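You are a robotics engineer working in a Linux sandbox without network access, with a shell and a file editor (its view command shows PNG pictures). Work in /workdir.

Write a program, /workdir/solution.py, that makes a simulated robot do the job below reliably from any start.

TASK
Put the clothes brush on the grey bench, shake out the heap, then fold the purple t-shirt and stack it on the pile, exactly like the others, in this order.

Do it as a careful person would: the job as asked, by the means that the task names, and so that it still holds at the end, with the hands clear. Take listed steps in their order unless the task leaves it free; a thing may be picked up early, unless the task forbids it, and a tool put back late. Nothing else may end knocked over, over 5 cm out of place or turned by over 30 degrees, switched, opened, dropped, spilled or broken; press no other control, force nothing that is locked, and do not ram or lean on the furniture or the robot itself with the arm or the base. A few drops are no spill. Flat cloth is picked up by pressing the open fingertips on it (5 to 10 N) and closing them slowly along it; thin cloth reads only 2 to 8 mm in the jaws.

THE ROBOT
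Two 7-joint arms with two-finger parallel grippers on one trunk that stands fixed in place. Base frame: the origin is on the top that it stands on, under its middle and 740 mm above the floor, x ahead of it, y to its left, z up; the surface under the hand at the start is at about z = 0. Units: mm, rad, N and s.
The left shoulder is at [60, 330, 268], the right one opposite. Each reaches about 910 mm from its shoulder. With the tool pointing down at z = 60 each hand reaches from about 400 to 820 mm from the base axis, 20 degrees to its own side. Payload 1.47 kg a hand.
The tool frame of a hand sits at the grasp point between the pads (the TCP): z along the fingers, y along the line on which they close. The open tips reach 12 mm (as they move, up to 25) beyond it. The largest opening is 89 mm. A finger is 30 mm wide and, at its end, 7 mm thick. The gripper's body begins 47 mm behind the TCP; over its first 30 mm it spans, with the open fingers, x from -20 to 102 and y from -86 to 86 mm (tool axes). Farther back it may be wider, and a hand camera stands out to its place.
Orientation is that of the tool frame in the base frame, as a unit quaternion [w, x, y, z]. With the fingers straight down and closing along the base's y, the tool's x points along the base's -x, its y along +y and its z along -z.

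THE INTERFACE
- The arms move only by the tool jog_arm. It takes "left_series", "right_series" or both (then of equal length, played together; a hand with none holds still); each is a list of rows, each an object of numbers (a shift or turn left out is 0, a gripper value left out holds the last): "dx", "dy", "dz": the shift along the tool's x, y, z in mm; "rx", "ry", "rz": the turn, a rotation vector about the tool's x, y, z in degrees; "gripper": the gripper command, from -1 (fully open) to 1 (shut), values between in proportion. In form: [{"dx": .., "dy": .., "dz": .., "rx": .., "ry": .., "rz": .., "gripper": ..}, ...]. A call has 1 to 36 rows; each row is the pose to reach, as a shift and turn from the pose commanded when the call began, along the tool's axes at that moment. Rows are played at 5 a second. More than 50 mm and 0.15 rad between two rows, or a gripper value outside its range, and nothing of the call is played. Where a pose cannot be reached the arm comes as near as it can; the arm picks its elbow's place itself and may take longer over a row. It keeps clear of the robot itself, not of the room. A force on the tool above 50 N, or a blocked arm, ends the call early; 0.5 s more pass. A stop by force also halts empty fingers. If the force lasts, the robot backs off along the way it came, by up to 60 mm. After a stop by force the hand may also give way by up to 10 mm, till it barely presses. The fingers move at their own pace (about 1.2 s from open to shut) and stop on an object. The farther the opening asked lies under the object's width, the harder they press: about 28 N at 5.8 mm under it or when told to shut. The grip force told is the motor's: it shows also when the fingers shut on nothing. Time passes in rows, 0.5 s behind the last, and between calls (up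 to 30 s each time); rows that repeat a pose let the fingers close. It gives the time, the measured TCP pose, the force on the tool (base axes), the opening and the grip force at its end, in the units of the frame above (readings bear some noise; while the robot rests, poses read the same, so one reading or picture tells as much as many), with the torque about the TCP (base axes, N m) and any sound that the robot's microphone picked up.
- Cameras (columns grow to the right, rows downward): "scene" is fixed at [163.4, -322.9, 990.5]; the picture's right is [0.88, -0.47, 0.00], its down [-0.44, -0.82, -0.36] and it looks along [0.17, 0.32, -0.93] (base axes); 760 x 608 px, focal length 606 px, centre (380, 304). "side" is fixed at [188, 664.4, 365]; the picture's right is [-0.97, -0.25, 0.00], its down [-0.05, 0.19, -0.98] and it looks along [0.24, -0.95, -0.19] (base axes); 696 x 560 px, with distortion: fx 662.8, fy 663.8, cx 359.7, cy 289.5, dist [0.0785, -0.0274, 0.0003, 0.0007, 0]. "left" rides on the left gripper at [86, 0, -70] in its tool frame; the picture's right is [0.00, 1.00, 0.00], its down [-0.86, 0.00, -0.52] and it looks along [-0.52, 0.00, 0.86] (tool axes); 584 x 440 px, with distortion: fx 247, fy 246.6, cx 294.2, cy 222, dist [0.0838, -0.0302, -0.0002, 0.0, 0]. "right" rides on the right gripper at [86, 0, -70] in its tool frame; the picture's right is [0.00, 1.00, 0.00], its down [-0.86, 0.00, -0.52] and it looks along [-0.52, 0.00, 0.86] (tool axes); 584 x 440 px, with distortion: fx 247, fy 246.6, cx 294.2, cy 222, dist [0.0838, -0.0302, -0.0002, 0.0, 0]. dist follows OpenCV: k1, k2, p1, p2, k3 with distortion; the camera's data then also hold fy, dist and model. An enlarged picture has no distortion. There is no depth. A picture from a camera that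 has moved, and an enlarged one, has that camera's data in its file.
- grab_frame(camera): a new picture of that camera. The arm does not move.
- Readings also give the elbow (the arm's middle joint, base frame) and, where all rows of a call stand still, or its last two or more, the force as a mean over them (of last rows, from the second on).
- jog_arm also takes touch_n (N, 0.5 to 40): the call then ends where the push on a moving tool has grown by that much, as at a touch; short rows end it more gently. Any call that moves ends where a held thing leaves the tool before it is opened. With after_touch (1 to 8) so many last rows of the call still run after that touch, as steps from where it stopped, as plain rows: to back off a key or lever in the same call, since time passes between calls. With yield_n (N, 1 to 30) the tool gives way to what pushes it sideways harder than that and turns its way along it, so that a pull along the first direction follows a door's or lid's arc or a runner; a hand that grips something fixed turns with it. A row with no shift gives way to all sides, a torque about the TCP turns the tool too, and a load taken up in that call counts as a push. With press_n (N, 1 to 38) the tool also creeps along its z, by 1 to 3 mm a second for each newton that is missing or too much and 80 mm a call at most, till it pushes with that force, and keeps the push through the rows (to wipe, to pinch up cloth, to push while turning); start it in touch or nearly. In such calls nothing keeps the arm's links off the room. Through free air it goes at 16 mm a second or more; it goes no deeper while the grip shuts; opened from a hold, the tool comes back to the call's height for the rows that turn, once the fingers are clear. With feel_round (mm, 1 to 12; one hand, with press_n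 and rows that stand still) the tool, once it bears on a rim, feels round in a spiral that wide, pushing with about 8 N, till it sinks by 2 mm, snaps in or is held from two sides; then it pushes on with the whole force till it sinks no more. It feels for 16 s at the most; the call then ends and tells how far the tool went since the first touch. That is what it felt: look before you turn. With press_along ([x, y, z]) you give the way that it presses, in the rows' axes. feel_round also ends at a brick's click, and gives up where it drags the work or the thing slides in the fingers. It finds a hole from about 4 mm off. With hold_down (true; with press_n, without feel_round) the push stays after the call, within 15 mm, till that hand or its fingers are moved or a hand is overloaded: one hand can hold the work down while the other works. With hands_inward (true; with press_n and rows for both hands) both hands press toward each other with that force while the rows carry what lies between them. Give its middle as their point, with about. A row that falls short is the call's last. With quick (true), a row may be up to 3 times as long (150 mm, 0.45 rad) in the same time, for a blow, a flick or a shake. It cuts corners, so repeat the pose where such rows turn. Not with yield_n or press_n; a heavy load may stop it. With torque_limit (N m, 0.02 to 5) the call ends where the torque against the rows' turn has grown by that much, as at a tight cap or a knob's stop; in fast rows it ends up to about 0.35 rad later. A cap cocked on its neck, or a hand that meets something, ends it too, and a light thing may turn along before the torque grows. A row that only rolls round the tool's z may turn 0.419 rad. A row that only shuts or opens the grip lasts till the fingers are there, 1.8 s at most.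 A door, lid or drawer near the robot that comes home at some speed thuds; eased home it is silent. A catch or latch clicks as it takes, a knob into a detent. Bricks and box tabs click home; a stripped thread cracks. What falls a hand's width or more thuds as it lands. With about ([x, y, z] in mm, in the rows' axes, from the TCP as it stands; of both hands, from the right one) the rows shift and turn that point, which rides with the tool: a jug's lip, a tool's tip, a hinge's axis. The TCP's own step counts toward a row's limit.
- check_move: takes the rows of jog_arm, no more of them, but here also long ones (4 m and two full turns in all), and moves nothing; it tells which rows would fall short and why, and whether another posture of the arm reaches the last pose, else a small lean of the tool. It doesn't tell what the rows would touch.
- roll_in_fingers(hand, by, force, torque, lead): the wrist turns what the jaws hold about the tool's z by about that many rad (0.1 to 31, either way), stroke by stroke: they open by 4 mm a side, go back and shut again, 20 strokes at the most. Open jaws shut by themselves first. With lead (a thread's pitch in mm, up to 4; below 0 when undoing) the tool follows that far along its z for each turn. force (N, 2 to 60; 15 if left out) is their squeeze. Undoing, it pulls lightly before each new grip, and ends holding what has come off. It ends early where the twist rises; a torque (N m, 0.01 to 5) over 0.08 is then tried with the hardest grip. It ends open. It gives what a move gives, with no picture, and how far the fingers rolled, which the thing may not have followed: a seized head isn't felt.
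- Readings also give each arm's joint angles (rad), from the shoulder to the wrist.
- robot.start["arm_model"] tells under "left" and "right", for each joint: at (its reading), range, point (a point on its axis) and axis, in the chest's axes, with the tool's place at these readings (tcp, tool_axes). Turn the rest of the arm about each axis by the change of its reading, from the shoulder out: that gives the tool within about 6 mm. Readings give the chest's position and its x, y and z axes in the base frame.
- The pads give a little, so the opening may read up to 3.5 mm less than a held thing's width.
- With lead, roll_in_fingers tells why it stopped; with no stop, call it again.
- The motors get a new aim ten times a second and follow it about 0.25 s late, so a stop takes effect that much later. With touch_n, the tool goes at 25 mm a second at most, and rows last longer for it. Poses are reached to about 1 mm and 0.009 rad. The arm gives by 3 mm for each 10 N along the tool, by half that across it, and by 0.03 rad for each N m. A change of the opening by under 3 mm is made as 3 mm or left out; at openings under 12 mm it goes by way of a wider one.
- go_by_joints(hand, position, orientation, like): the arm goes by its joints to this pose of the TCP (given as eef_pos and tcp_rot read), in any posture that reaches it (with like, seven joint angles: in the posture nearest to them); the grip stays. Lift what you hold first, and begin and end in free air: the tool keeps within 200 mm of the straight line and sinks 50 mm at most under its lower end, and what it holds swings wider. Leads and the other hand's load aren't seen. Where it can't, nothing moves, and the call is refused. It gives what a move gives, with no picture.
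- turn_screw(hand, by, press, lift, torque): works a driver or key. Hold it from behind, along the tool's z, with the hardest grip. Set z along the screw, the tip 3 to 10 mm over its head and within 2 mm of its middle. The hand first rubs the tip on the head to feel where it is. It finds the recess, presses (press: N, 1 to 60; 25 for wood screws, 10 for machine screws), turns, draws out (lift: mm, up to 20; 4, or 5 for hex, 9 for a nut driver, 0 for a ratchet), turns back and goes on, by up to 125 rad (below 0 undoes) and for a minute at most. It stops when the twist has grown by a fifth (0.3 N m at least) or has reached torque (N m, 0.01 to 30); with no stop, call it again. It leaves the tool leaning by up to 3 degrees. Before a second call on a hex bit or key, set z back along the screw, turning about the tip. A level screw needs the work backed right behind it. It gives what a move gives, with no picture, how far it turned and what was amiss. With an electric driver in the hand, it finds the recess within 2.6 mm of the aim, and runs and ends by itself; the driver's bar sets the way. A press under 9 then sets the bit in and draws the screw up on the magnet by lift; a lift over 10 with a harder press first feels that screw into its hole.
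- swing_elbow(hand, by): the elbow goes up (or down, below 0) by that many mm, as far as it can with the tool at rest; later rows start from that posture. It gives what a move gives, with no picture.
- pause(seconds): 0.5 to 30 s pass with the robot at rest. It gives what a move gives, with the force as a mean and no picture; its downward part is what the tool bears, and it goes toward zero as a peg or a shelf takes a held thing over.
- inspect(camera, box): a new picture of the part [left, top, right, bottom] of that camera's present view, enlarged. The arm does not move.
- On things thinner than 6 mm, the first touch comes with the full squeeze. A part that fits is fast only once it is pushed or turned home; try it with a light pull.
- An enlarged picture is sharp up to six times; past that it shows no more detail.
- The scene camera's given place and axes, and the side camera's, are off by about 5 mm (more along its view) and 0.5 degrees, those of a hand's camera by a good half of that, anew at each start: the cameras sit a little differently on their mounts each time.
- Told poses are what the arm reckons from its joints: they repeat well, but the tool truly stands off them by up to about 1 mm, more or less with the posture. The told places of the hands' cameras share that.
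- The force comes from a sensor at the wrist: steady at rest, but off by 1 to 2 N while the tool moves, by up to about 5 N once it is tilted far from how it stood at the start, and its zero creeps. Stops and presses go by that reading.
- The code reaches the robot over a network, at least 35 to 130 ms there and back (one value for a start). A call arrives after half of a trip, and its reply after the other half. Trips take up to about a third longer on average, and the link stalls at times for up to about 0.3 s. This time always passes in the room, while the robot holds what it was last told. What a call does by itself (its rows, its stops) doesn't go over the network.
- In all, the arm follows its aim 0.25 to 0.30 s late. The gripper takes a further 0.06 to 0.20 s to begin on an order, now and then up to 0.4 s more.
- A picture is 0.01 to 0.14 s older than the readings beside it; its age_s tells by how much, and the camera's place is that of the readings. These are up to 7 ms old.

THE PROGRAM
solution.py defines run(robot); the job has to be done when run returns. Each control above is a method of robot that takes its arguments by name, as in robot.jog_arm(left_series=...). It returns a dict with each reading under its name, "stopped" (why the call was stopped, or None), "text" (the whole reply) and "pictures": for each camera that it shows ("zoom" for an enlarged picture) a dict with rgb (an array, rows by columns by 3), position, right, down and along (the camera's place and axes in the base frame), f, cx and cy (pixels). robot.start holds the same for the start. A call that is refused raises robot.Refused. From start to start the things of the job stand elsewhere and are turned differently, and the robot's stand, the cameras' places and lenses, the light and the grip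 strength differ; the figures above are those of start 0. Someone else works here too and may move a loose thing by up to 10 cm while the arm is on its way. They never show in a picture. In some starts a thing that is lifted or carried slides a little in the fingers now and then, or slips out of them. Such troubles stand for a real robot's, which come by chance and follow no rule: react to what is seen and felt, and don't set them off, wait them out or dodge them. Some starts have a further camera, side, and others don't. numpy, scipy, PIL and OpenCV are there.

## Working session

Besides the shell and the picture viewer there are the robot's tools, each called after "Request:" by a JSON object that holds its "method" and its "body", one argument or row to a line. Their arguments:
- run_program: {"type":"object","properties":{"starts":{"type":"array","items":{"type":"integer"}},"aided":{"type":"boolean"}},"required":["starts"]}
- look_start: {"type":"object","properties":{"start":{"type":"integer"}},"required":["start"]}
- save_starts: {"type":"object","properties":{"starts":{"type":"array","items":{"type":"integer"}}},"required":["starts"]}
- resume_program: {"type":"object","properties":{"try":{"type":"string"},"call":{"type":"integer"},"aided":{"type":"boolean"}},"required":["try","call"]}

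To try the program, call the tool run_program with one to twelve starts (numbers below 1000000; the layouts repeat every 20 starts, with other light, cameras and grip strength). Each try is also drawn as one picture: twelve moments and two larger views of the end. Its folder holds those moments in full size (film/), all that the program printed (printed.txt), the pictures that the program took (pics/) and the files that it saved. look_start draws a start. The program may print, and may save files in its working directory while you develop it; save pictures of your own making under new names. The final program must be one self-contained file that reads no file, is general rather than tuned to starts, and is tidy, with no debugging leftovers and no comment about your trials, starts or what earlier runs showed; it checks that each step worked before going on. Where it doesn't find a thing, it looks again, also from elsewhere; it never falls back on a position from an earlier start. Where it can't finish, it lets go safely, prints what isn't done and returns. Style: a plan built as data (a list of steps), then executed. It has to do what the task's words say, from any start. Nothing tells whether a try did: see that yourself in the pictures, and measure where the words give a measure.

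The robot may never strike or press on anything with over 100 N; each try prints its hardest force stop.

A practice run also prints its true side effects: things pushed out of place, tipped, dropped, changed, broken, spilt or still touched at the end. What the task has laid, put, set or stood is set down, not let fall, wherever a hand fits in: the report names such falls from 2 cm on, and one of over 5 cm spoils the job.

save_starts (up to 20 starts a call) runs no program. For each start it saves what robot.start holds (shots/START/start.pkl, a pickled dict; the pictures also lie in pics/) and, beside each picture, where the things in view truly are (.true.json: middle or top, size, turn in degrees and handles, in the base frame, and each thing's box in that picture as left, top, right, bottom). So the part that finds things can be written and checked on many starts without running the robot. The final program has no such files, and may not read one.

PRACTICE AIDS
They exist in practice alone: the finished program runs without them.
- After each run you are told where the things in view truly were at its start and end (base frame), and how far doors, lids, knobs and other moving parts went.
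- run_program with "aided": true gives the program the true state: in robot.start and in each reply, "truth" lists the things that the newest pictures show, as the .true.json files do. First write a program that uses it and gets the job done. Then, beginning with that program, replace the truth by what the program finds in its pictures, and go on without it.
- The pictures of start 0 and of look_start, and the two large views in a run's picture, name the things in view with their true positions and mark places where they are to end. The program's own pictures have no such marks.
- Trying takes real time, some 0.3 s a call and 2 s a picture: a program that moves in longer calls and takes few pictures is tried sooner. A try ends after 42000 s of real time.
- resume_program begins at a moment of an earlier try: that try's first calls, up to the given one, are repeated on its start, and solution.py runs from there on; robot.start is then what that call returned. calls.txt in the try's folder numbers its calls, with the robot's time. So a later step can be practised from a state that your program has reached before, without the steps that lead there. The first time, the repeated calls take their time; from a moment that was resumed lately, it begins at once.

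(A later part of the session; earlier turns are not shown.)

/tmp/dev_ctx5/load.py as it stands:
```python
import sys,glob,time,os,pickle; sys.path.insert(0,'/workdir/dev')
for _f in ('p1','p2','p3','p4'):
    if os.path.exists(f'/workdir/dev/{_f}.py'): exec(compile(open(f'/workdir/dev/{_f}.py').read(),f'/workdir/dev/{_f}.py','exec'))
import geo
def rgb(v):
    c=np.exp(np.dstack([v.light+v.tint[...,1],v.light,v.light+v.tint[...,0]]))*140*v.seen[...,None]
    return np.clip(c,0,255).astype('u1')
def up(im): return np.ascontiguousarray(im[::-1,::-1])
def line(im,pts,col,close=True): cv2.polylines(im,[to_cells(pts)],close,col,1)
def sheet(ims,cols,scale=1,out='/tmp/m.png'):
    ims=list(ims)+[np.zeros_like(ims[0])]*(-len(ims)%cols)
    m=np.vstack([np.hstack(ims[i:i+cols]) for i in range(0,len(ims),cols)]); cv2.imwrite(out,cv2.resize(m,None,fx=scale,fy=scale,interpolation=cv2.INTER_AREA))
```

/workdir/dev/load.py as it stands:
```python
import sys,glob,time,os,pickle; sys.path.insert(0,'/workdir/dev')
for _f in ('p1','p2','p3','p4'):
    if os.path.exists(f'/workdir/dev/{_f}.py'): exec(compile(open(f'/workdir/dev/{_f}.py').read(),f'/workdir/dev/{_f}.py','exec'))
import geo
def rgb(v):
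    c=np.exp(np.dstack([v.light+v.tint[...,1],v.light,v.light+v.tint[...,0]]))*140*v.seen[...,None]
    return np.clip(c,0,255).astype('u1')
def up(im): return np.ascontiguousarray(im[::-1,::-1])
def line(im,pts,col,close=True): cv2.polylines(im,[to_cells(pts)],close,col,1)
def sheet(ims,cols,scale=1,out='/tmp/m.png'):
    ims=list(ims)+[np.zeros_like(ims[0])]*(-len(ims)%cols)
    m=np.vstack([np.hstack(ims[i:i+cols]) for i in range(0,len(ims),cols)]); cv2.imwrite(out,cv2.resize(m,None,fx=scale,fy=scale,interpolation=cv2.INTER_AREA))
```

```bash
cd /workdir; cat sim/mock.py; cat sim/par.sh; cat sim/film.py
```

```text
import sys,os,time,pickle,traceback
os.environ['OMP_NUM_THREADS']='1'; os.environ['OPENBLAS_NUM_THREADS']='1'
sys.path.insert(0,'/workdir/sim'); exec(open('/workdir/dev/load.py').read()); cv2.setNumThreads(1)
from cloth import Cloth,K,f4
def heap(seed,c):
    fn=f'/workdir/sim/heap{seed}_{c}.npy'
    if not os.path.exists(fn):
        r=np.random.RandomState(seed); q=Cloth(c=c); q.X[:,1]-=300
        def go(ids,d,T):
            q.W[:]=1; q.W[ids]=0; q.V[ids,:3]=np.array(d)/T
            for _ in range(int(T*50)): q.advance(20)
        for k in range(2):
            ids=[r.randint(q.n)]; go(ids,[0,0,750],1.2); go(ids,[0,0,0],.4)
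            for _ in range(4): go(ids,[*r.randn(2)*60,-170],.4)
            go([],[0,0,0],.6)
        np.save(fn,q.X)
    X=np.load(fn); X[:,:2]-=(X[:,:2].max(0)+X[:,:2].min(0))/2; return X
def col(t,l): return 150*np.exp(np.array([t[0]+.02,0,t[1]-.08])+l)
class Thing:
    def __init__(s,name,box,z,h): s.name,s.box,s.z,s.h=name,box,z,h
class Mock:
    class Refused(Exception): pass
    def __init__(s,no,seed=0,c=23,layers=99,fine=0):
        s.fine=fine
        s.rnd=np.random.RandomState(seed*100+no); T=geo.truth(no); S=geo.start(no); s.layers=layers
        cx,cy=[t for n,t in T.items() if 'bench' in n][0]['top'][:2]; s.room=Room(cx-390,cx+400,cy-690,cy+690)
        g=lambda k:[t for n,t in T.items() if k in n]
        p=g('pink')[0]; b=g('brush')[0]; t=g('tray')
        bx=lambda t,size,ref:Box(np.array(t['centre'][:2]),size,wrap(t.get('turn',t.get('turn_deg',0))+ref,0,180))
        s.pile=Thing('pile',Box(np.array(p['centre'][:2]),(372,286),wrap(p['yaw']+90,0,180)),0,44)
        s.brush=Thing('brush',Box(np.array(b['centre'][:2]),(126,42),b['yaw']),44,30)
        s.tray=Thing('tray',Box(np.array(t[0]['centre'][:2]) if t else np.array([cx+20,cy+520.]),(310,230),wrap(t[0]['yaw'],0,180) if t else 5),0,50); s.tray0=s.tray.box.middle.copy()
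        s.c=Cloth(c=c); X=heap((no+seed*7)%20,c); X[:,:2]=turned(X[:,:2],s.rnd.uniform(0,360))
        lo,hi=s.pile.box.corners()[:,1].max(),s.tray.box.corners()[:,1].min()
        X[:,:2]+=[cx,(lo+hi)/2]; X[:,2]+=40; s.c.X[:]=X; s.c.wall,s.c.left=s.room.back,s.room.left
        s.p={h:np.array(S[h+'_eef_pos'],float) for h in HANDS}; s.R={h:Rotation.from_quat(np.roll(S[h+'_tcp_rot'],-1)) for h in HANDS}
        s.g=dict.fromkeys(HANDS,89.); s.aimg=dict(s.g); s.att={h:None for h in HANDS}; s.rigid={h:None for h in HANDS}; s.stop={h:0. for h in HANDS}
        s.final=dict(s.g); s.t=0; s.awake=0; s.still=0; s.film=[]; s.film3=[]; s.F={h:np.zeros(3) for h in HANDS}; s.warned={}; s.moved=False; s.npic=0; s.tag=''
        s.err={h:(s.rnd.randn(3)*1.6,Rotation.from_rotvec(s.rnd.randn(3)*.003)) for h in HANDS}
        s.obstacles(); s.idle(1); s.awake=0; s.still=99; s.start=s.read()
    def obstacles(s):
        o=[]
        for t in (s.pile,s.tray):
            if t.z<50: o+=[[*t.box.middle,0,math.sin(math.radians(t.box.angle))],[t.box.size[0]/2-10,t.box.size[1]/2-10,t.z+t.h,10]]
        for h in HANDS: o+=[[*SHOULDER[h][:2],0,0],[0,0,330,65]]
        o+=[[0,0,0,0],[0,0,900,35]]
        s.c.OB=np.array(o,'f4')
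    def tip(s,h): return s.p[h]+s.R[h].apply([0,0,TIP])
    def read(s,stopped=None):
        d=dict(clock=s.t,stopped=stopped,text='',pictures={})
        for h in HANDS:
            w=s.p[h]-s.R[h].apply([76,0,247])-SHOULDER[h]; l=length(w); up=np.array([0,0,1.])-w*w[2]/l/l
            d.update({h+'_eef_pos':s.p[h].tolist(),h+'_tcp_rot':np.roll(s.R[h].as_quat(),1).tolist(),h+'_finger_gap':round(s.g[h],1),h+'_force':s.F[h].round(1).tolist(),h+'_grip_force':28.*(s.g[h]>s.aimg[h]+.5),
                      h+'_elbow':SHOULDER[h]+w*.45+up/length(up)*math.sqrt(max(330**2-l*l/4,0))})
        return d
    def warn(s,k,v):
        if v<s.warned.get(k,(0,))[0]: s.warned[k]=(round(float(v)),round(s.t),s.tag)
    def check(s):
        B={}
        for h in HANDS:
            w=s.p[h]-s.R[h].apply([0,0,247]); out=direction(outward(h,s.tip(h))); f=s.R[h].apply([0,0,1]); w=w-76*np.array([*(out*-f[2]),f[:2]@out])
            s.warn('reach '+h,649-length(w-SHOULDER[h]))
            b=B[h]=s.tip(h)+s.R[h].apply(HULL[:,:3]); r=HULL[:,3]
            s.warn('wall '+h,min((s.room.back-b[:,0]-r).min(),(b[:,1]-s.room.right-r).min()))
            s.warn('shelf '+h,(np.maximum(s.room.back-300-b[:,0],700-b[:,2])-r).min())
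            s.warn('floor '+h,(b[1:,2]-r[1:]).min())
            for o in HANDS: s.warn('base '+h,(np.hypot(length(b[:,:2]-SHOULDER[o][:2]),np.maximum(b[:,2]-330,0))-r-65).min())
            s.warn('pole '+h,(length(b[:,:2])-r-35).min())
            s.warn('roll '+h,170-abs(wrap(bearing(s.R[h].apply([1,0,0])) -bearing(out))) if f[2]<-.8 else 0)
            for t in (s.tray,s.pile):
                if s.rigid[h] is not t and 'tray' not in s.tag and 'room' not in s.tag: s.warn(t.name+' '+h,(np.hypot(np.maximum(t.box.distance(b[:,:2]),0),np.maximum(b[:,2]-t.z-t.h,0))-r*[.2,1,1,1,1,1]).min())
        s.warn('hands',(length(B['left'][:,None]-B['right'][None])-HULL[:,3]-HULL[:,3:]).min()-15)
    def cloth(s,dt=.02):
        c=s.c; c.W[:]=1; held=False
        for h in HANDS:
            if s.att[h]:
                ids,loc,side,g0=s.att[h]; q=loc.copy(); k=min(1,s.g[h]/g0); q[:,1]=side*(s.g[h]/2-1)+(loc[:,1]-side*g0/2)*k; 
                c.W[ids]=0; c.V[ids,:3]=(s.tip(h)+s.R[h].apply(q)-c.X[ids,:3])/dt; held|=np.abs(c.V[ids]).max()>1
        if held: s.still=0
        if s.still<15:
            c.advance(20); s.awake+=dt; s.moved=True; s.still=s.still+1 if np.percentile(np.abs(c.V[:,:3]).max(1),99)<12 else 0
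            for h in HANDS: s.F[h]=.7*s.F[h]+.3*(c.F[s.att[h][0],:3].sum(0) if s.att[h] else 0)
            m=c.X[:,2]>-5
            if s.tray.z>40: s.warn('cloth on tray',(np.maximum(s.tray.box.distance(c.X[:,:2]),c.X[:,2]-s.tray.z-s.tray.h)-3).min())
        s.t+=dt
    def idle(s,T):
        for _ in range(int(T*50)): s.fingers(); s.cloth()
    def top(s,h,xy=None):
        t=s.tip(h); z=44. if s.pile.box.distance(t[:2])<0 else 0.; q=s.R[h].inv().apply(s.c.X[:,:3]-t)
        m=(np.abs(q[:,0])<22)&(np.abs(np.abs(q[:,1])-s.g[h]/2)<12)
        return z,m,q
    def fingers(s):
        for h in HANDS:
            g,a=s.g[h],s.aimg[h]
            if a<g and s.final[h]<5 and not s.att[h] and not s.rigid[h] and g>20:
                t=s.tip(h); s.stop[h]=0
                if s.brush.box.distance(t[:2])<-8 and t[2]<s.brush.z+25: s.rigid[h]=s.brush; s.stop[h]=39
                elif abs(s.tray.box.distance(t[:2]))<18 and t[2]<s.tray.z+40: s.rigid[h]=s.tray; s.stop[h]=2.8
                else:
                    z,m,q=s.top(h); m&=q[:,2]<9
                    if m.any():
                        ids=np.nonzero(m)[0]; side=np.sign(q[ids,1])
                        if len(set(side))==1:
                            far=np.nonzero((np.abs(q[:,0])<22)&(q[:,1]*-side[0]>0)&(np.abs(q[:,1])<g/2)&(q[:,2]<9))[0]; q[far,1]=-side[0]*g/2; ids=np.r_[ids,far]; side=np.sign(q[ids,1])
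                        s.att[h]=(ids,q[ids],side,g); s.stop[h]=min(2+len(ids)*.35,12)
                if s.rigid[h]: r=s.rigid[h]; r.rel=(s.R[h].inv().apply([*(r.box.middle-t[:2]),r.z-t[2]]),r.box.angle-bearing(s.R[h].apply([0,1,0])))
            if a>g+.01 and g>s.stop[h]+3:
                if s.att[h]: s.att[h]=None; s.still=0; s.F[h]*=0
                if s.rigid[h]: r=s.rigid[h]; r.z=44. if s.pile.box.distance(r.box.middle)<0 else 0.; r.box.angle=wrap(r.box.angle,0,180); s.rigid[h]=None; s.obstacles()
                s.stop[h]=0
            s.g[h]=max(g+np.clip(a-g,-1.5,1.5),min(s.stop[h],g))
            if r:=s.rigid[h]:
                q=s.tip(h)+s.R[h].apply(r.rel[0]); r.box.middle=q[:2]; r.z=q[2]; r.box.angle=r.rel[1]+bearing(s.R[h].apply([0,1,0]))
                if r is s.tray: s.obstacles()
    def jog_arm(s,left_series=None,right_series=None,quick=False,touch_n=None,press_n=None):
        ser={h:x for h,x in zip(HANDS,(left_series,right_series)) if x}; n={len(x) for x in ser.values()}
        if len(n)>1 or not 1<=min(n)<=36 or (quick and press_n): raise s.Refused('rows')
        n=min(n); P={};Q={};G={}; dur=np.full(n,.2)
        for h,x in ser.items():
            a=np.array([[0]*6+[1-2*s.aimg[h]/89]]+[[r[k] for k in('dx','dy','dz','rx','ry','rz','gripper')] for r in x]); r=Rotation.from_rotvec(a[:,3:6],degrees=True)
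            d=length(np.diff(a[:,:3],axis=0)); w=(r[:-1].inv()*r[1:]).magnitude()
            if d.max()>50*(1+2*quick) or w.max()>.15*(1+2*quick) or np.abs(a[:,6]).max()>1: raise s.Refused(f'row too long {d.max():.0f} {w.max():.2f}')
            P[h]=s.p[h]+s.R[h].apply(a[:,:3]); Q[h]=s.R[h]*r; G[h]=(1-a[:,6])*44.5; s.final[h]=G[h][-1]
            if touch_n: dur=np.maximum(dur,d/25)
            dur=np.maximum(dur,np.where((d<.5)&(np.abs(np.diff(G[h]))>12),np.abs(np.diff(G[h]))/74+.2,0))
            if press_n:
                z,m,q=s.top(h); t=s.tip(h); z+=min(1+m.sum()*.5,max(s.c.X[m,2].max()-z,0)*.6+1) if m.any() else 0
                s.warn('press start '+h,22-(t[2]-z)); P[h][1:,2]-=min(t[2]-z,22); dur[0]=1.5
        T=np.r_[0,np.cumsum(dur)]; sl={h:Slerp(T,Q[h]) for h in ser}; F0={h:s.F[h].copy() for h in HANDS}; why=None; end=T[-1]; t=0; u=np.zeros(2); cut=1e9
        while t<end+.5:
            t+=.02; 
            for h in ser:
                ta=min(max(t-.13,0),end,cut); k=.14 if t<end+.4 else .6
                s.p[h]=s.p[h]+k*(np.array([np.interp(ta,T,x) for x in P[h].T])-s.p[h]); s.R[h]=s.R[h]*Rotation.from_rotvec(k*(s.R[h].inv()*sl[h](ta)).as_rotvec())
                s.aimg[h]=G[h][min(np.searchsorted(T,max(t-.1,1e-3)),n)]
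                r=s.rigid[h]; hit=r and r.z<(44 if s.pile.box.distance(r.box.middle)<0 else 0)-.5
                hit=hit or (touch_n and s.tip(h)[2]<(44 if s.pile.box.distance(s.tip(h)[:2])<0 else 0))
                if touch_n and all(s.att.values()):
                    a,b=(s.att[k][0] for k in HANDS); hit=hit or (length(s.c.X[a,None,:3]-s.c.X[None,b,:3])-length(s.c.U[a,None]-s.c.U[None,b])).max()>4
                if touch_n and not why and (hit or length(s.F[h]-F0[h])>touch_n): why='touch'; end=min(t,end); cut=ta
                if length(s.F[h])>15: s.warn('pull '+h,-length(s.F[h]))
            s.fingers(); s.cloth()
            if round(t*50)%10==0: s.check()
            if s.fine and round(t*50)%s.fine==0: s.snap()
        s.idle(.14); s.snap(); return s.read(why)
    def go_by_joints(s,hand,position,orientation,like):
        s.p[hand]=np.array(position); s.R[hand]=Rotation.from_quat(np.roll(orientation,-1)); s.t+=3; return s.read()
    def pause(s,seconds): s.idle(seconds); return s.read()
    def grab_frame(s,camera):
        s.idle(.3); s.npic+=1; h=camera; R=s.R[h]; ax=np.array([[0,1,0],[-.857,0,-.515],[-.515,0,.857]]); told=R.apply(ax); pos=s.p[h]+R.apply([86,0,-70])
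        A=(R*s.err[h][1]).apply(ax); E=pos+R.apply(s.err[h][0]); w,hh,f=584,440,247.
        u,v=np.meshgrid(np.arange(w,dtype='f4'),np.arange(hh,dtype='f4')); d=np.dstack([(u-294)/f,(v-222)/f,np.ones_like(u)])@A.astype('f4')
        k=np.where(d[...,2]<-.01,-E[2]/np.minimum(d[...,2],-.01),1e4); x,y=E[0]+k*d[...,0],E[1]+k*d[...,1]; r=s.room
        im=np.empty((hh,w,3),'f4'); im[:]=col((0,0),0); im[(x<r.near)|(y>r.left)]=col((.1,-.2),-.6); im[(x>r.back-3)]=col((0,0),-1); im[(x>r.back+6)|((y<r.right)&(x>r.near))]=col((.03,-.05),.25)
        Z=np.where((x>r.near)&(y<r.left),k+2,1e4).astype('f4'); O=np.zeros((hh,w,4),'f4')
        def S(X): q=(X-E)@A.T; return f4(np.c_[294+f*q[:,0]/q[:,2],222+f*q[:,1]/q[:,2],q[:,2]])
        for t,name,sz in ((s.pile,'pile',(340,276)),(s.tray,'tray',None),(s.brush,'brush',None)):
            b=Box(t.box.at(-8),sz,t.box.angle) if sz else t.box; gx,gy=np.meshgrid(np.linspace(-.5,.5,7),np.linspace(-.5,.5,7))
            X=np.c_[b.middle+turned(np.c_[gx.ravel()*b.size[0],gy.ravel()*b.size[1]],b.angle),np.full(49,t.z+t.h)]; i=np.array([a*7+c for a in range(6) for c in range(6)])
            Z0=Z.copy(); K['raster'](72,np.r_[np.c_[i,i+1,i+7],np.c_[i+1,i+8,i+7]].astype('i4').copy(),S(X),f4(X),w,hh,Z,O); im[Z<Z0]=col(COLOURS[name],-.3)
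        c=s.c; Z0=Z.copy(); K['raster'](len(c.T),c.T,S(c.X[:,:3]),f4(np.c_[c.U,np.abs(c.N[:,2])]),w,hh,Z,O); m=Z<Z0; o=O[m]
        pr=(o[:,3]>0)&((((np.abs(o[:,0])-52)/42)**2+((o[:,1]-208)/30)**2<1)|((np.abs(o[:,0])<95)&(np.abs(o[:,1]-186)<4)))
        im[m]=np.where(pr[:,None],col((.09,.33),-1.3),col(COLOURS['shirt'],-.7))*(.7+.3*o[:,2:3])
        im=np.clip(cv2.GaussianBlur(im,(0,0),.6)+s.rnd.randn(hh,w,3)*2,0,255).astype('u1')
        d=s.read(); d['pictures']={h:dict(rgb=im,position=pos,right=told[0],down=told[1],along=told[2],f=f,cx=294,cy=222)}; return d
    def draw(s,res=5.):
        r=s.room; y0=s.pile.box.middle[1]-200; c=s.c; X=c.X.copy(); N=c.N.copy()
        c.X[:,0],c.X[:,1]=-X[:,1],X[:,0]; bx=(-r.left-60,-r.left+1240,r.near-10,r.back+20); a=c.view((0,1,2),bx,res)
        px=lambda p:np.int32(np.c_[(-p[:,1]-bx[0])/res,(bx[3]-p[:,0])/res])
        for t in (s.pile,s.tray,s.brush): cv2.polylines(a,[px(t.box.corners())],True,(0,90,0))
        cv2.polylines(a,[px(np.array([[r.near,r.left],[r.back,r.left],[r.back,r.right]]))],False,(0,0,0))
        for h in HANDS:
            cv2.circle(a,px(SHOULDER[h][None])[0].tolist(),int(65/res),(90,90,90))
            if s.tip(h)[2]<250 or s.att[h]: cv2.circle(a,px(s.tip(h)[None])[0].tolist(),3,(0,0,0) if h=='left' else (0,200,255),-1)
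        if X[:,2].max()>200 and res>4:
            m=-X[:,1].mean(); b=c.view((0,2,1),(m-400,m+400,-20,900),7.); a[-b.shape[0]:,-b.shape[1]:]=b
        c.X[:]=X; cv2.putText(a,f'{s.t:.0f} {s.tag[:14]} z{s.tip("left")[2]:.0f},{s.tip("right")[2]:.0f}',(2,10),0,.35,(0,0,0)); return a
    def draw3(s):
        c=s.c; X=c.X.copy(); m=(X.max(0)+X.min(0))/2; c.X[:,0],c.X[:,1]=m[1]-X[:,1],X[:,0]-m[0]
        a=np.hstack([c.view((0,1,2),(-360,360,-270,270),3.),c.view((0,2,1),(-360,360,-10,530),3.),c.view((1,2,0),(-270,270,-10,530),3.)]); c.X[:]=X
        cv2.putText(a,f'{s.t:.1f} {s.tag[:14]} z{s.tip("left")[2]:.0f},{s.tip("right")[2]:.0f}',(2,10),0,.35,(0,0,0)); return a
    def snap(s):
        if s.moved and s.awake>0 and s.fine: s.film3.append(s.draw3())
        if s.moved and s.awake>0: s.film.append(s.draw()); s.moved=False
    def judge(s):
        q=s.pile.box.local(s.c.X[:,:2]); lo,hi=q.min(0),q.max(0); off=np.r_[lo+[186,143],hi-[186,143]]
        neck=np.argmin(length(s.c.U-[0,10])); near=length(q-q[neck])<14
        chest=np.argmin(length(s.c.U-[0,150])); K['normals'](s.c.n,len(s.c.T),s.c.X,s.c.T,s.c.N)
        ok=np.abs(off).max()<25 and np.abs(hi-lo-[372,286]).max()<25 and s.c.X[neck,2]>s.c.X[near,2].max()-3 and s.c.N[chest,2]<-.5 and q[neck,0]>100 and abs(q[neck,1])<30
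        return f'{"OK  " if ok else "FAIL"} edges {off.round().astype(int).tolist()} neck {q[neck].round().tolist()} z {s.c.X[:,2].min():.0f}..{s.c.X[:,2].max():.0f} tray {length(s.tray.box.middle-s.tray0):.0f} awake {s.awake:.0f}s t {s.t:.0f} pics {s.npic}'
def cheat(job,m,pair):
    r=m.rnd; side=r.choice([1,-1]); P={'side':[(623,211*side),(66,190*side)],'diag':[(623,211*side),(170,-332*side)],'sleeves':[(170,332),(170,-332)]}[pair]
    P=(np.array(P,float)+r.randn(2,2)*6)[::r.choice([1,-1])]; w=length(P[0]-P[1]); y=sum(job.lane)/2
    job.arms.move({h:[dict(place=[265,y+SIDE[h]*(w/2-8)],z=600,heading=r.choice([0,45*SIDE[h]]),opening=0)] for h in HANDS})
    c=m.c; U=c.U[:,::-1]; e=(P[0]-P[1])/w; a=(U-P.mean(0))@e; b=(U-P.mean(0))@turned(e,90); f=r.choice([1,-1])
    c.X[:,0]=265+f*12*np.tanh(b/12); c.X[:,1]=y+a*(w-16)/w; c.X[:,2]=600-np.maximum(np.abs(b)-6,0); c.V[:]=0
    for h,p in zip(HANDS,P):
        ids=np.nonzero(length(U-p)<20)[0]; m.att[h]=(ids,m.R[h].inv().apply(c.X[ids,:3]-m.tip(h))*[1,0,1],np.sign(r.randn(len(ids)))*0,60); m.g[h]=m.stop[h]=4; job.arms.holding.add(h)
    m.still=0; job.arms.now=m.pause(.5); job.stretch_and_lay(w-60,np.abs((PATTERN-P[0])@turned(e,90)).max())
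exec(compile(open('/workdir/dev/dbg.py').read(),'/workdir/dev/dbg.py','exec'))
if __name__=='__main__':
    import contextlib
    kw={a.split('=')[0]:eval(a.split('=')[1]) for a in sys.argv[1:] if '=' in a}; lim=kw.pop('lim',500); pair=kw.pop('pair',0); DBG['until']={0:None,1:'fold the first side',2:'fold the second side',3:'shake out the heap'}[kw.pop('until',0)]
    for no in [int(a) for a in sys.argv[1:] if '=' not in a]:
        d=f'/tmp/mk/{no}'; os.system(f'rm -rf {d}; mkdir -p {d}'); os.chdir(d); t0=time.time(); m=Mock(no,**kw); DBG.update(mock=m,limit=lambda:m.awake>lim)
        if pair:
            def once(job):
                DBG['job']=job; m.tag='cheat'; PLAN[3].action=real; cheat(job,m,['','side','diag','sleeves'][pair])
            real=PLAN[3].action; PLAN[3].action=once
        with contextlib.redirect_stdout(open('printed.txt','w')):
            try: run(m)
            except BaseException: print(traceback.format_exc())
        pickle.dump(m.film,open('film.pkl','wb')); pickle.dump(m.film3,open('film3.pkl','wb')); np.save('X.npy',m.c.X); cv2.imwrite('end.png',m.draw(2.))
        print(no,m.judge(),f'{time.time()-t0:.0f}s',m.warned); print(''.join('    '+l for l in open('printed.txt') if not l.startswith('done')),end='',flush=True)
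#!/bin/bash
# par.sh "opts" starts...
cd /workdir; o=$1; shift; echo "$@" | tr ' ' '\n' | xargs -P2 -I{} sh -c "python3 sim/mock.py {} $o > /tmp/mk_{}.out 2>&1"; for s in "$@"; do cat /tmp/mk_$s.out; done
import sys,pickle,cv2,numpy as np
f=pickle.load(open(f'/tmp/mk/{sys.argv[1]}/film.pkl','rb')); print(len(f)); a=[int(x) for x in sys.argv[2:]]; f=f[slice(*a)] if a else f; f=f[:48]; c=6
f+=[f[0]*0]*(-len(f)%c); cv2.imwrite('/tmp/m.png',np.vstack([np.hstack(f[i:i+c]) for i in range(0,len(f),c)]))
```

```bash
cd /workdir; cat sim/lab.py sim/x3.py sim/x4.py sim/x5.py; cat sim/cloth.py; ls runs; cat dev/load.py dev/geo.py
```

```text
import os,sys; os.environ['OPENBLAS_NUM_THREADS']='1'
sys.path.insert(0,'/workdir/sim')
import numpy as np,cv2,pickle
from cloth import Cloth,K,f4
def fold(X,ax,pos,sg,zc):
    """fold material beyond pos (direction sg) round an axis at height zc"""
    s=(X[:,ax]-pos)*sg; r=X[:,2]-zc; m=s>0; R=np.abs(r); R0=R[m].mean(); a=np.minimum(s/R0,np.pi)
    X[m,ax]=(pos+sg*(R*np.sin(a)-np.maximum(s-np.pi*R0,0)))[m]; X[m,2]=(zc+r*np.cos(a))[m]
class Lab:
    def __init__(s,c,mu=.5,muc=.55):
        s.c=Cloth(c=c,mu=mu,muc=muc); s.g=[]; s.ims=[]; s.key=f'{c}_{mu}_{muc}'
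    def run(s,T,d=None):
        c=s.c; c.W[:]=1; n=int(round(T*50))
        for k in range(n):
            for i,ids in enumerate(s.g):
                c.W[ids]=0; dd=0 if d is None else np.array(d,float); dd=dd[i] if np.ndim(dd)==2 else dd
                c.V[ids,:3]=dd/T*(np.pi/2*np.sin(np.pi*(k+.5)/n))
            c.advance(20)
    def strip(s):
        fn=f'/tmp/strip{s.key}.npy'
        if not os.path.exists(fn):
            X=s.c.X; X[:,2]=40; fold(X,0,130,1,33); fold(X,0,-122,-1,25); X[:,2]-=7; s.run(1.5); np.save(fn,X)
        s.c.X[:]=np.load(fn); s.c.V[:]=0; s.run(.1); return s
    def packet(s):
        fn=f'/tmp/packet{s.key}.npy'
        if not os.path.exists(fn):
            s.strip(); X=s.c.X; X[:,2]=X[:,2]*.7+60; fold(X,1,335,1,54); X[:,2]-=X[:,2].min()-2; s.run(2); np.save(fn,X)
        s.c.X[:]=np.load(fn); s.c.V[:]=0; s.run(.1); return s
    def pinch(s,pts,ax=1,g=50,depth=99,w=20):
        c=s.c; s.g=[]; D=[]
        for p in pts:
            q=c.X[:,:2]-p; m=(np.abs(q[:,1-ax])<w)&(np.abs(np.abs(q[:,ax])-g/2)<11)
            if callable(depth): m&=depth(c.U)
            ids=np.nonzero(m)[0]; s.g.append(ids); d=np.zeros((len(ids),3)); d[:,ax]=-q[ids,ax]+np.sign(q[ids,ax])*5; D.append(d)
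        c.W[:]=1
        for k in range(40):
            for ids,d in zip(s.g,D): c.W[ids]=0; c.V[ids,:3]=d/.8
            c.advance(20)
    def pic(s,t=''):
        c=s.c; X=c.X.copy(); m=(X.max(0)+X.min(0))/2; c.X[:,:2]-=m[:2]; K['normals'](c.n,len(c.T),c.X,c.T,c.N)
        a=c.view((0,2,1),(-250,250,-20,480),3.) if X[:,2].max()>150 else c.view((0,1,2),(-250,250,-250,250),3.); c.X[:]=X; cv2.putText(a,t,(2,10),0,.35,(0,0,0)); s.ims.append(a)
    def widths(s):
        X=s.c.X; y0,y1=X[:,1].min(),X[:,1].max(); e=np.linspace(y0+15,y1-15,5)
        U=s.c.U[:,1]; w=lambda a,b:round(float(np.ptp(X[(U>a)&(U<b),0])))
        return 'sh',w(0,120),'fold',w(310,400),'hem',w(560,660),'len',round(float(y1-y0))
def sheet(rows):
    n=max(map(len,rows)); cv2.imwrite('/tmp/m.png',np.vstack([np.hstack(r+[r[0]*0]*(n-len(r))) for r in rows]))
from lab import *
from multiprocessing import Pool
def go(L,path,dt=.2):
    """path: list of (T,dx,dy,dz), linear"""
    c=L.c
    for T,*d in path:
        c.W[:]=1
        for ids in L.g: c.W[ids]=0; c.V[ids,:3]=np.array(d)/T
        for k in range(int(round(T*50))): c.advance(20)
def pic3(L,t=''):
    c=L.c; X=c.X.copy(); m=(X.max(0)+X.min(0))/2; c.X[:,:2]-=m[:2]; K['normals'](c.n,len(c.T),c.X,c.T,c.N)
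    c.X[:,1]*=-1; a=c.view((0,2,1),(-250,250,-20,730),3.); c.X[:,1]*=-1; b=c.view((1,2,0),(-150,150,-20,730),3.); c.X[:]=X
    a=np.hstack([a,b]); cv2.putText(a,t,(2,10),0,.35,(0,0,0)); L.ims.append(a)
def top(L,t=''):
    c=L.c; X=c.X.copy(); m=(X.max(0)+X.min(0))/2; c.X[:,:2]-=m[:2]; K['normals'](c.n,len(c.T),c.X,c.T,c.N)
    a=c.view((0,1,2),(-250,250,-375,375),3.); c.X[:]=X; cv2.putText(a,t,(2,10),0,.35,(0,0,0)); L.ims.append(a)
def trial(a):
    c,inset,down=a; L=Lab(c).strip(); X=L.c.X; m=X[:,1]<120; lo,hi=X[m,0].min(),X[m,0].max(); w0=L.widths()
    L.pinch([(lo+inset,down),(hi-inset,down)],g=40,w=17)
    go(L,[(.6,0,0,100),(2,0,200,400),(1,0,50,200)]); L.run(1.5); pic3(L,str(a))
    H=700-X[:,2].min()+0; z=np.mean(X[L.g[0],2]); hang=z-X[:,2].min()
    go(L,[(.5,0,0,hang-z-10),(1.6,0,290,-280),(2.2,0,-330,-(hang-290-25))]); L.run(.3); L.g=[]; L.run(.6); top(L); print(a,w0,L.widths(),round(hang),flush=True); return L.ims
if __name__=='__main__':
    for c in (23,): Lab(c).strip()
    R=Pool(2).map(trial,[(23,i,d) for i in (22,35,50,65) for d in (45,70)]); sheet([sum(R[i:i+4],[]) for i in range(0,8,4)])
from x3 import *
def trial(a):
    c,inset,down=a; L=Lab(c).packet(); X=L.c.X; m=X[:,1]<120; lo,hi=X[m,0].min(),X[m,0].max(); w0=L.widths()
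    U=L.c.U; hem=X[U[:,1]>645,1].mean()
    if inset==25 and down==55: top(L,'start')
    L.pinch([(lo+inset,down),(hi-inset,down)],g=50,w=17)
    go(L,[(.4,0,0,60),(1.2,0,200,240),(.5,0,50,80)]); L.run(1.); pic3(L,str(a))
    z=np.mean(X[L.g[0],2]); hang=z-X[:,2].min()
    go(L,[(.3,0,0,hang-z-5),(1.8,0,-hang,-(hang-30))]); L.run(.2); L.g=[]; L.run(.5); top(L); print(a,round(hem),w0,L.widths(),round(hang),flush=True); return L.ims
if __name__=='__main__':
    for c in (23,): Lab(c).packet()
    R=Pool(2).map(trial,[(23,i,d) for i in (25,38,50) for d in (55,80)]); sheet([[np.hstack(sum(R[i:i+3],[])[-6:])] for i in range(0,6,3)])
from x3 import *
def down_strip(c):
    L=Lab(c); fn=f'/tmp/dstrip{L.key}.npy'
    if not os.path.exists(fn):
        L.strip(); X=L.c.X; X[:,2]=X[:,2].max()+2-X[:,2]; X[:,0]*=-1; L.run(1.2); np.save(fn,X)
    L.c.X[:]=np.load(fn); L.c.V[:]=0; L.run(.1); return L
def grab(L,pts,r=(16,12)):
    L.g=[np.nonzero((np.abs(L.c.U-p)<r).all(1))[0] for p in pts]
def arc(L,dy,h,T,end=20,n=12):
    t=np.linspace(0,1,n+1); y=dy*(1-np.cos(np.pi*t))/2; z=h*np.sin(np.pi*t)+end*t
    s=np.hypot(np.diff(y),np.diff(z)); go(L,[(max(.02,round(T*a/s.sum()*50)/50),0,b,c) for a,b,c in zip(s,np.diff(y),np.diff(z))])
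def trial(a):
    c,h,pts=a; L=down_strip(c); X=L.c.X; w0=L.widths()
    if h==60: top(L,'start')
    grab(L,[(p,645) for p in pts]); y=X[L.g[0],1].mean()
    arc(L,45-y,h,3); L.run(.2); L.g=[]; L.run(.6); top(L,str(a)); U=L.c.U
    print(a,w0,L.widths(),[X[np.argmin(np.hypot(*(U-(p,652)).T)),:2].round().tolist() for p in (-125,0,125)],flush=True); return L.ims
if __name__=='__main__':
    down_strip(23)
    R=Pool(2).map(trial,[(23,h,p) for h,p in ((60,(0,)),(110,(0,)),(170,(0,)),(250,(0,)),(170,(-115,115)),(250,(-115,115)))]); sheet([sum(R,[])])
import numpy as np, cv2
from scipy.spatial import Delaunay
from jit import build
TH = 2.6; DT = 0.001; MAXC = 60000
def sort(n:'i', O:'i*', LO:'v*'):
    for i in range(1, n):
        k = O[i]; j = i; x = LO[k].w
        while j > 0:
            if LO[O[j - 1]].w <= x: break
            O[j] = O[j - 1]; j -= 1
        O[j] = k
def tri_bary(p:'v', a:'v', b:'v', c:'v') -> 'v':
    e = b - a; f = c - a; q = p - a
    ee = dot(e, e); ef = dot(e, f); ff = dot(f, f); d = 1. / (ee * ff - ef * ef + 1e-6)
    u = (ff * dot(q, e) - ef * dot(q, f)) * d; v = (ee * dot(q, f) - ef * dot(q, e)) * d
    return vec(1. - u - v, u, v)
def add(m:'i', a:'i', b:'i', c:'i', d:'i', w:'v', X:'v*', V:'v*', CI:'i*', CW:'v*', CN:'v*', look:'f') -> 'i':
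    r = X[a] * w.x + X[b] * w.y + X[c] * w.z + X[d] * w.w; l = sqrt(dot(r, r)) + 1e-6; r = r / l
    vn = dot(r, V[a] * w.x + V[b] * w.y + V[c] * w.z + V[d] * w.w)
    if l + min(vn, 0.) * look > TH + 0.9 or m >= MAXC: return m
    CI[4 * m] = a; CI[4 * m + 1] = b; CI[4 * m + 2] = c; CI[4 * m + 3] = d; CW[m] = w; CN[m] = r
    return m + 1
def detect(n:'i', ne:'i', nt:'i', X:'v*', V:'v*', E:'i*', T:'i*', O1:'i*', O2:'i*', LO:'v*', HI:'v*', SL:'v*', SH:'v*', CI:'i*', CW:'v*', CN:'v*', look:'f') -> 'i':
    ax = vec(.45, .7, .55); g = TH * .5 + .45; m = 0
    for i in range(n):
        p = vec(X[i].x, X[i].y, X[i].z, dot(X[i], ax)); q = p + vec(V[i].x, V[i].y, V[i].z, dot(V[i], ax)) * look
        LO[i] = min(p, q) - g; HI[i] = max(p, q) + g
    for i in range(nt):
        LO[n + i] = min(LO[T[3 * i]], LO[T[3 * i + 1]], LO[T[3 * i + 2]]); HI[n + i] = max(HI[T[3 * i]], HI[T[3 * i + 1]], HI[T[3 * i + 2]])
    for i in range(ne):
        LO[n + nt + i] = min(LO[E[2 * i]], LO[E[2 * i + 1]]); HI[n + nt + i] = max(HI[E[2 * i]], HI[E[2 * i + 1]])
    sort(n + nt, O1, LO); sort(ne, O2, LO)
    for i in range(n + nt):
        SL[i] = LO[O1[i]]; SH[i] = HI[O1[i]]
    for i in range(n + nt):
        lo = SL[i]; hi = SH[i]; s = O1[i]
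        for j in range(i + 1, n + nt):
            if SL[j].w > hi.w: break
            o = max(SL[j] - hi, lo - SH[j])
            if max(o.x, o.y, o.z) > 0. or (s < n) == (O1[j] < n): continue
            v = min(s, O1[j]); t = 3 * (max(s, O1[j]) - n); a = T[t]; b = T[t + 1]; c = T[t + 2]
            if v == a or v == b or v == c: continue
            w = tri_bary(X[v], X[a], X[b], X[c])
            if min(w.x, w.y, w.z) < -.12: continue
            w = max(w, 0.); w = w / (w.x + w.y + w.z)
            m = add(m, v, a, b, c, vec(1., -w.x, -w.y, -w.z), X, V, CI, CW, CN, look)
    for i in range(ne):
        SL[i] = LO[O2[i]]; SH[i] = HI[O2[i]]
    for i in range(ne):
        lo = SL[i]; hi = SH[i]; a = E[2 * (O2[i] - n - nt)]; b = E[2 * (O2[i] - n - nt) + 1]; e = X[b] - X[a]; ee = dot(e, e)
        for j in range(i + 1, ne):
            if SL[j].w > hi.w: break
            o = max(SL[j] - hi, lo - SH[j])
            if max(o.x, o.y, o.z) > 0.: continue
            c = E[2 * (O2[j] - n - nt)]; d = E[2 * (O2[j] - n - nt) + 1]
            if a == c or a == d or b == c or b == d: continue
            f = X[d] - X[c]; q = X[a] - X[c]; ef = dot(e, f); ff = dot(f, f); det = ee * ff - ef * ef
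            if det < .01 * ee * ff: continue
            u = (ef * dot(f, q) - ff * dot(e, q)) / det; k = (ee * dot(f, q) - ef * dot(e, q)) / det
            if u < .05 or u > .95 or k < .05 or k > .95: continue
            m = add(m, a, b, c, d, vec(1. - u, u, k - 1., -k), X, V, CI, CW, CN, look)
    return m
def touch(p:'v', old:'v', nrm:'v', depth:'f', mu:'f') -> 'v':
    if depth <= 0.: return p
    d = p - old; d = d - nrm * dot(d, nrm)
    return p + nrm * depth - d * min(1., mu * depth / (sqrt(dot(d, d)) + 1e-9))
def step(ns:'i', n:'i', ne:'i', nb:'i', m:'i', X:'v*', V:'v*', P:'v*', W:'f*', N:'v*', E:'i*', EL:'f*', B:'i*', BK:'v*', CI:'i*', CW:'v*', CN:'v*', F:'v*', no:'i', OB:'v*', wall:'f', left:'f', mu:'f', muc:'f'):
    for s in range(ns):
        for i in range(nb):
            a = B[4 * i]; b = B[4 * i + 1]; c = B[4 * i + 2]; d = B[4 * i + 3]; k = BK[i]
            r = X[a] * k.x + X[b] * k.y + X[c] * k.z + X[d] * k.w + (V[a] * k.x + V[b] * k.y + V[c] * k.z + V[d] * k.w) * .01
            V[a] -= r * (k.x * W[a]); V[b] -= r * (k.y * W[b]); V[c] -= r * (k.z * W[c]); V[d] -= r * (k.w * W[d])
        for i in range(n):
            vn = dot(V[i], N[i])
            V[i] += (vec(0., 0., -9810.) - V[i] * .7 - N[i] * (vn * (1.5 + abs(vn) * .003))) * (DT * W[i])
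            P[i] = X[i] + V[i] * DT
        for it in range(2):
            for j in range(ne):
                i = j if it == 0 else ne - 1 - j
                a = E[2 * i]; b = E[2 * i + 1]; r = P[b] - P[a]; w = W[a] + W[b]
                c1 = 1. - EL[i] / (sqrt(dot(r, r)) + 1e-6)
                r = r * (c1 * (1. if c1 > 0. else .03) / (w + 1e-6))
                P[a] += r * W[a]; P[b] -= r * W[b]
                if w == 1.:
                    F[a] += r; F[b] -= r
        for i in range(m):
            a = CI[4 * i]; b = CI[4 * i + 1]; c = CI[4 * i + 2]; d = CI[4 * i + 3]; k = CW[i]
            r = P[a] * k.x + P[b] * k.y + P[c] * k.z + P[d] * k.w; depth = min(TH - dot(r, CN[i]), 1.5) * .25
            if depth <= 0.: continue
            kw = k * vec(W[a], W[b], W[c], W[d]); w = dot(kw, k) + kw.w * k.w
            if w < .15: continue
            r = (touch(r, X[a] * k.x + X[b] * k.y + X[c] * k.z + X[d] * k.w, CN[i], depth, muc) - r) / w
            P[a] += r * kw.x; P[b] += r * kw.y; P[c] += r * kw.z; P[d] += r * kw.w
        for i in range(n):
            p = P[i]; x = X[i]
            if W[i] > 0.:
                if p.y < left and p.z > -30.: p = touch(p, x, vec(0., 0., 1.), 1.3 - p.z, mu)
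                p = touch(p, x, vec(-1., 0., 0.), p.x + 2. - wall, mu)
                for j in range(no):
                    o = OB[2 * j]; h = OB[2 * j + 1]; r = p - o
                    if p.z > h.z + 2. or r.x * r.x + r.y * r.y > (h.x + h.y + h.w + 2.) * (h.x + h.y + h.w + 2.): continue
                    ux = vec(sqrt(1. - o.w * o.w), o.w, 0.); uy = vec(-o.w, ux.x, 0.)
                    r = r - ux * max(-h.x, min(h.x, dot(r, ux))) - uy * max(-h.y, min(h.y, dot(r, uy))) - vec(0., 0., min(p.z, h.z - h.w))
                    r = vec(r.x, r.y, r.z); l = sqrt(dot(r, r)) + 1e-6
                    p = touch(p, x, r / l, min(h.w + 1.3 - l, 1.), mu * 1.3)
                V[i] = (p - x) / DT
            X[i] = p
def normals(n:'i', nt:'i', X:'v*', T:'i*', N:'v*'):
    for i in range(n): N[i] = vec(0., 0., 0.)
    for i in range(nt):
        a = T[3 * i]; b = T[3 * i + 1]; c = T[3 * i + 2]; r = cross(X[b] - X[a], X[c] - X[a])
        N[a] += r; N[b] += r; N[c] += r
    for i in range(n): N[i] = N[i] / (sqrt(dot(N[i], N[i])) + 1e-6)
def raster(nt:'i', T:'i*', S:'v*', A:'v*', w:'i', h:'i', Z:'f*', OUT:'v*'):
    for i in range(nt):
        a = S[T[3 * i]]; b = S[T[3 * i + 1]]; c = S[T[3 * i + 2]]; lo = min(a, b, c); hi = max(a, b, c)
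        det = (b.x - a.x) * (c.y - a.y) - (b.y - a.y) * (c.x - a.x)
        if lo.z < 20. or abs(det) < 1e-4: continue
        for y in range(max(0, floor(lo.y)), min(h, floor(hi.y) + 2)):
            for x in range(max(0, floor(lo.x)), min(w, floor(hi.x) + 2)):
                u = ((x - a.x) * (c.y - a.y) - (y - a.y) * (c.x - a.x)) / det; v = ((b.x - a.x) * (y - a.y) - (b.y - a.y) * (x - a.x)) / det
                z = a.z + u * (b.z - a.z) + v * (c.z - a.z)
                if u >= 0. and v >= 0. and u + v <= 1. and z < Z[y * w + x]:
                    q = A[T[3 * i]] * (1. - u - v) + A[T[3 * i + 1]] * u + A[T[3 * i + 2]] * v
                    Z[y * w + x] = z; OUT[y * w + x] = vec(q.x, q.y, q.z, det)
K = build(sort, tri_bary, add, detect, touch, step, normals, raster)
HALF = np.array([(0, -5), (72, -17), (90, 2), (203, 44), (367, 154), (285, 276), (243, 255), (240, 652)], float)
POLY = np.vstack([HALF, HALF[:0:-1] * [-1, 1]])
def f4(a): o = np.zeros((len(a), 4), 'f4'); o[:, :a.shape[1]] = a; return o
class Cloth:
    def __init__(s, h=19., c=16., mu=.5, muc=.55):
        pts = []
        for a, b in zip(POLY, np.roll(POLY, -1, 0)):
            k = max(1, round(np.linalg.norm(b - a) / h)); pts += [a + (b - a) * i / k for i in range(k)]
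        pg = POLY.astype('f4')
        for j, y in enumerate(np.arange(0, 652, h * .866)):
            pts += [(x, y) for x in (np.arange(-30, 31) + .5 * (j % 2)) * h if cv2.pointPolygonTest(pg, (float(x), float(y)), True) > h * .55]
        U = np.array(pts); T = Delaunay(U).simplices
        T = T[[cv2.pointPolygonTest(pg, tuple(map(float, U[t].mean(0))), True) > 1 for t in T]]
        cr = lambda a, b: a[..., 0] * b[..., 1] - a[..., 1] * b[..., 0]
        fl = cr(U[T[:, 1]] - U[T[:, 0]], U[T[:, 2]] - U[T[:, 0]]) < 0; T[fl] = T[fl][:, ::-1]
        ed = {}
        for t in T:
            for i in range(3): ed.setdefault(tuple(sorted((t[i], t[i - 1]))), []).append(t[i - 2])
        s.U, s.T, s.E = U, np.ascontiguousarray(T, 'i4'), np.array(list(ed), 'i4'); n = s.n = len(U)
        s.E = np.ascontiguousarray(s.E[np.random.RandomState(0).permutation(len(s.E))])
        s.EL = np.linalg.norm(U[s.E[:, 0]] - U[s.E[:, 1]], axis=1).astype('f4'); s.area = cv2.contourArea(pg)
        B, BK = [], []
        for (a, b), o in ed.items():
            if len(o) == 2:
                e = U[b] - U[a]; l = np.linalg.norm(e); t = [(U[k] - U[a]) @ e / l / l for k in o]; hh = [abs(cr(e, U[k] - U[a])) / l for k in o]
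                k = np.array([-(1 - t[0]) / hh[0] - (1 - t[1]) / hh[1], -t[0] / hh[0] - t[1] / hh[1], 1 / hh[0], 1 / hh[1]])
                B.append([a, b, *o]); BK.append(k * np.sqrt(9810 * c ** 3 * 2 * l / sum(hh) / (s.area / n) * DT))
        s.B, s.BK = np.array(B, 'i4'), np.array(BK, 'f4'); s.mu, s.muc = mu, muc
        s.X = f4(U); s.X[:, 2] = 2; s.V, s.P, s.N, s.F = (np.zeros((n, 4), 'f4') for _ in range(4)); s.W = np.ones(n, 'f4')
        nt, ne = len(T), len(s.E); s.O1 = np.arange(n + nt, dtype='i4'); s.O2 = np.arange(n + nt, n + nt + ne, dtype='i4')
        s.LO, s.HI, s.SL, s.SH = (np.zeros((n + nt + ne, 4), 'f4') for _ in range(4))
        s.CI = np.zeros(4 * MAXC, 'i4'); s.CW, s.CN = np.zeros((MAXC, 4), 'f4'), np.zeros((MAXC, 4), 'f4')
        s.OB = np.zeros((0, 4), 'f4'); s.wall = s.left = 1e5
    def advance(s, ms):
        s.F[:] = 0; K['normals'](s.n, len(s.T), s.X, s.T, s.N)
        k = 5 if np.abs(s.V).max() > 250 else 10
        for _ in range(ms // k):
            s.m = K['detect'](s.n, len(s.E), len(s.T), s.X, s.V, s.E, s.T, s.O1, s.O2, s.LO, s.HI, s.SL, s.SH, s.CI, s.CW, s.CN, k * DT)
            K['step'](k, s.n, len(s.E), len(s.B), s.m, s.X, s.V, s.P, s.W, s.N, s.E, s.EL, s.B, s.BK, s.CI, s.CW, s.CN, s.F, len(s.OB) // 2, s.OB, s.wall, s.left, s.mu, s.muc)
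        s.F *= .15 / s.n * 1e-3 / DT ** 2 / ms
    def view(s, axes=(0, 1, 2), box=(-500, 500, -500, 500), res=2.):
        w, h = int((box[1] - box[0]) / res), int((box[3] - box[2]) / res); X = s.X
        S = f4(np.c_[(X[:, axes[0]] - box[0]) / res, (box[3] - X[:, axes[1]]) / res, 5000 - X[:, axes[2]]]); Z = np.full((h, w), 1e4, 'f4'); O = np.zeros((h, w, 4), 'f4')
        K['raster'](len(s.T), s.T, S, f4(np.c_[s.U, np.abs(s.N[:, axes[2]])]), w, h, Z, O)
        im = np.where((O[..., 3:] > 0), [200, 120, 150], [120, 120, 220]) * (.4 + .6 * O[..., 2:3]) * (1 - .15 * ((O[..., :1] // 48 + O[..., 1:2] // 48) % 2))
        im[cv2.dilate(-Z, np.ones((2, 2))) + Z > 2] *= .4; im[Z > 9e3] = 200; return im.astype('u1')
if __name__ == '__main__':
    import time
    c = Cloth(); print(c.n, len(c.E)); c.X[:, 1] -= 300; ims = []
    def go(ids, d, T):
        t = time.time(); c.W[:] = 1; c.W[ids] = 0; c.V[ids, :3] = np.array(d) / T
        for _ in range(int(T * 50)): c.advance(20)
        print('%.2f s/s' % ((time.time() - t) / T), c.m, c.F[ids].sum(0).round(2), np.abs(c.V).max(), c.X[:, 2].min(), c.X[:, 2].max())
        ims.append(np.vstack([c.view(res=4), c.view((1, 2, 0), (-500, 500, -50, 950), 4)]))
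    near = lambda p: np.nonzero(np.linalg.norm(c.U - p, axis=1) < 20)[0]
    go(near([60, 300]), [0, 0, 600], 2); go(near([60, 300]), [0, 0, -500], 2); go([], [0, 0, 0], 1)
    go(near([235, 645]), [0, 0, 900], 3); go(near([235, 645]), [0, 0, 0], 1); go(near([235, 645]), [0, -700, -880], 4); go([], [0, 0, 0], 1)
    cv2.imwrite('/tmp/m.png', np.hstack(ims))
002_start4
003_start0
004_start0
004_start10
004_start3
004_start7
005_start0
005_start3
005_start4
006_start0
006_start1
006_start10
006_start13
006_start14
006_start15
006_start17
006_start18
006_start2
006_start3
006_start6
006_start7
007_start0
007_start12
007_start19
007_start7
008_start10
008_start15
008_start4
008_start9
009_start1
009_start12
009_start13
009_start16
009_start17
009_start5
009_start7
009_start8
010_start0
010_start1
010_start13
010_start18
010_start19
010_start2
010_start3
010_start4
010_start6
010_start7
010_start8
010_start9
import sys,glob,time,os,pickle; sys.path.insert(0,'/workdir/dev')
for _f in ('p1','p2','p3','p4'):
    if os.path.exists(f'/workdir/dev/{_f}.py'): exec(compile(open(f'/workdir/dev/{_f}.py').read(),f'/workdir/dev/{_f}.py','exec'))
import geo
def rgb(v):
    c=np.exp(np.dstack([v.light+v.tint[...,1],v.light,v.light+v.tint[...,0]]))*140*v.seen[...,None]
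    return np.clip(c,0,255).astype('u1')
def up(im): return np.ascontiguousarray(im[::-1,::-1])
def line(im,pts,col,close=True): cv2.polylines(im,[to_cells(pts)],close,col,1)
def sheet(ims,cols,scale=1,out='/tmp/m.png'):
    ims=list(ims)+[np.zeros_like(ims[0])]*(-len(ims)%cols)
    m=np.vstack([np.hstack(ims[i:i+cols]) for i in range(0,len(ims),cols)]); cv2.imwrite(out,cv2.resize(m,None,fx=scale,fy=scale,interpolation=cv2.INTER_AREA))
import json,glob,pickle,numpy as np,cv2
def truth(s):
    T={}
    for f in glob.glob(f'/workdir/shots/{s}/pics/*.true.json'):
        for t in json.load(open(f))['things']: T[t['name']]=t
    return T
def start(s): return pickle.load(open(f'/workdir/shots/{s}/start.pkl','rb'))
def loadpic(path):
    p=json.load(open(path.replace('.png','.json'))); p={k:(np.array(v) if isinstance(v,list) else v) for k,v in p.items()}
    p['rgb']=cv2.imread(path)[:,:,::-1].copy(); return p
def rays(p,uv):
    uv=np.asarray(uv,float).reshape(-1,2)
    K=np.array([[p['f'],0,p['cx']],[0,p.get('fy',p['f']),p['cy']],[0,0,1.]])
    n=cv2.undistortPoints(uv[:,None],K,np.array(p.get('dist',np.zeros(5)),float))[:,0]
    return n[:,:1]*p['right']+n[:,1:]*p['down']+p['along']
def proj(p,X):
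    d=np.asarray(X,float)-p['position']; z=d@p['along']; x=d@p['right']/z; y=d@p['down']/z
    if 'dist' in p:
        k1,k2,p1,p2,_=p['dist']; r2=np.minimum(x*x+y*y,2.6); g=1+k1*r2+k2*r2*r2
        x,y=x*g+2*p1*x*y+p2*(r2+2*x*x),y*g+p1*(r2+2*y*y)+2*p2*x*y
    return np.stack([x*p['f']+p['cx'],y*p.get('fy',p['f'])+p['cy']],-1)
def ortho(p,z=0,x=(-150,800),y=(-1000,900),res=2.):
    X,Y=np.meshgrid(np.arange(x[1],x[0],-res),np.arange(y[1],y[0],-res),indexing='ij')
    uv=proj(p,np.stack([X,Y,np.full_like(X,z)],-1)).astype(np.float32)
    return cv2.remap(p['rgb'],uv[...,0],uv[...,1],cv2.INTER_LINEAR)
```

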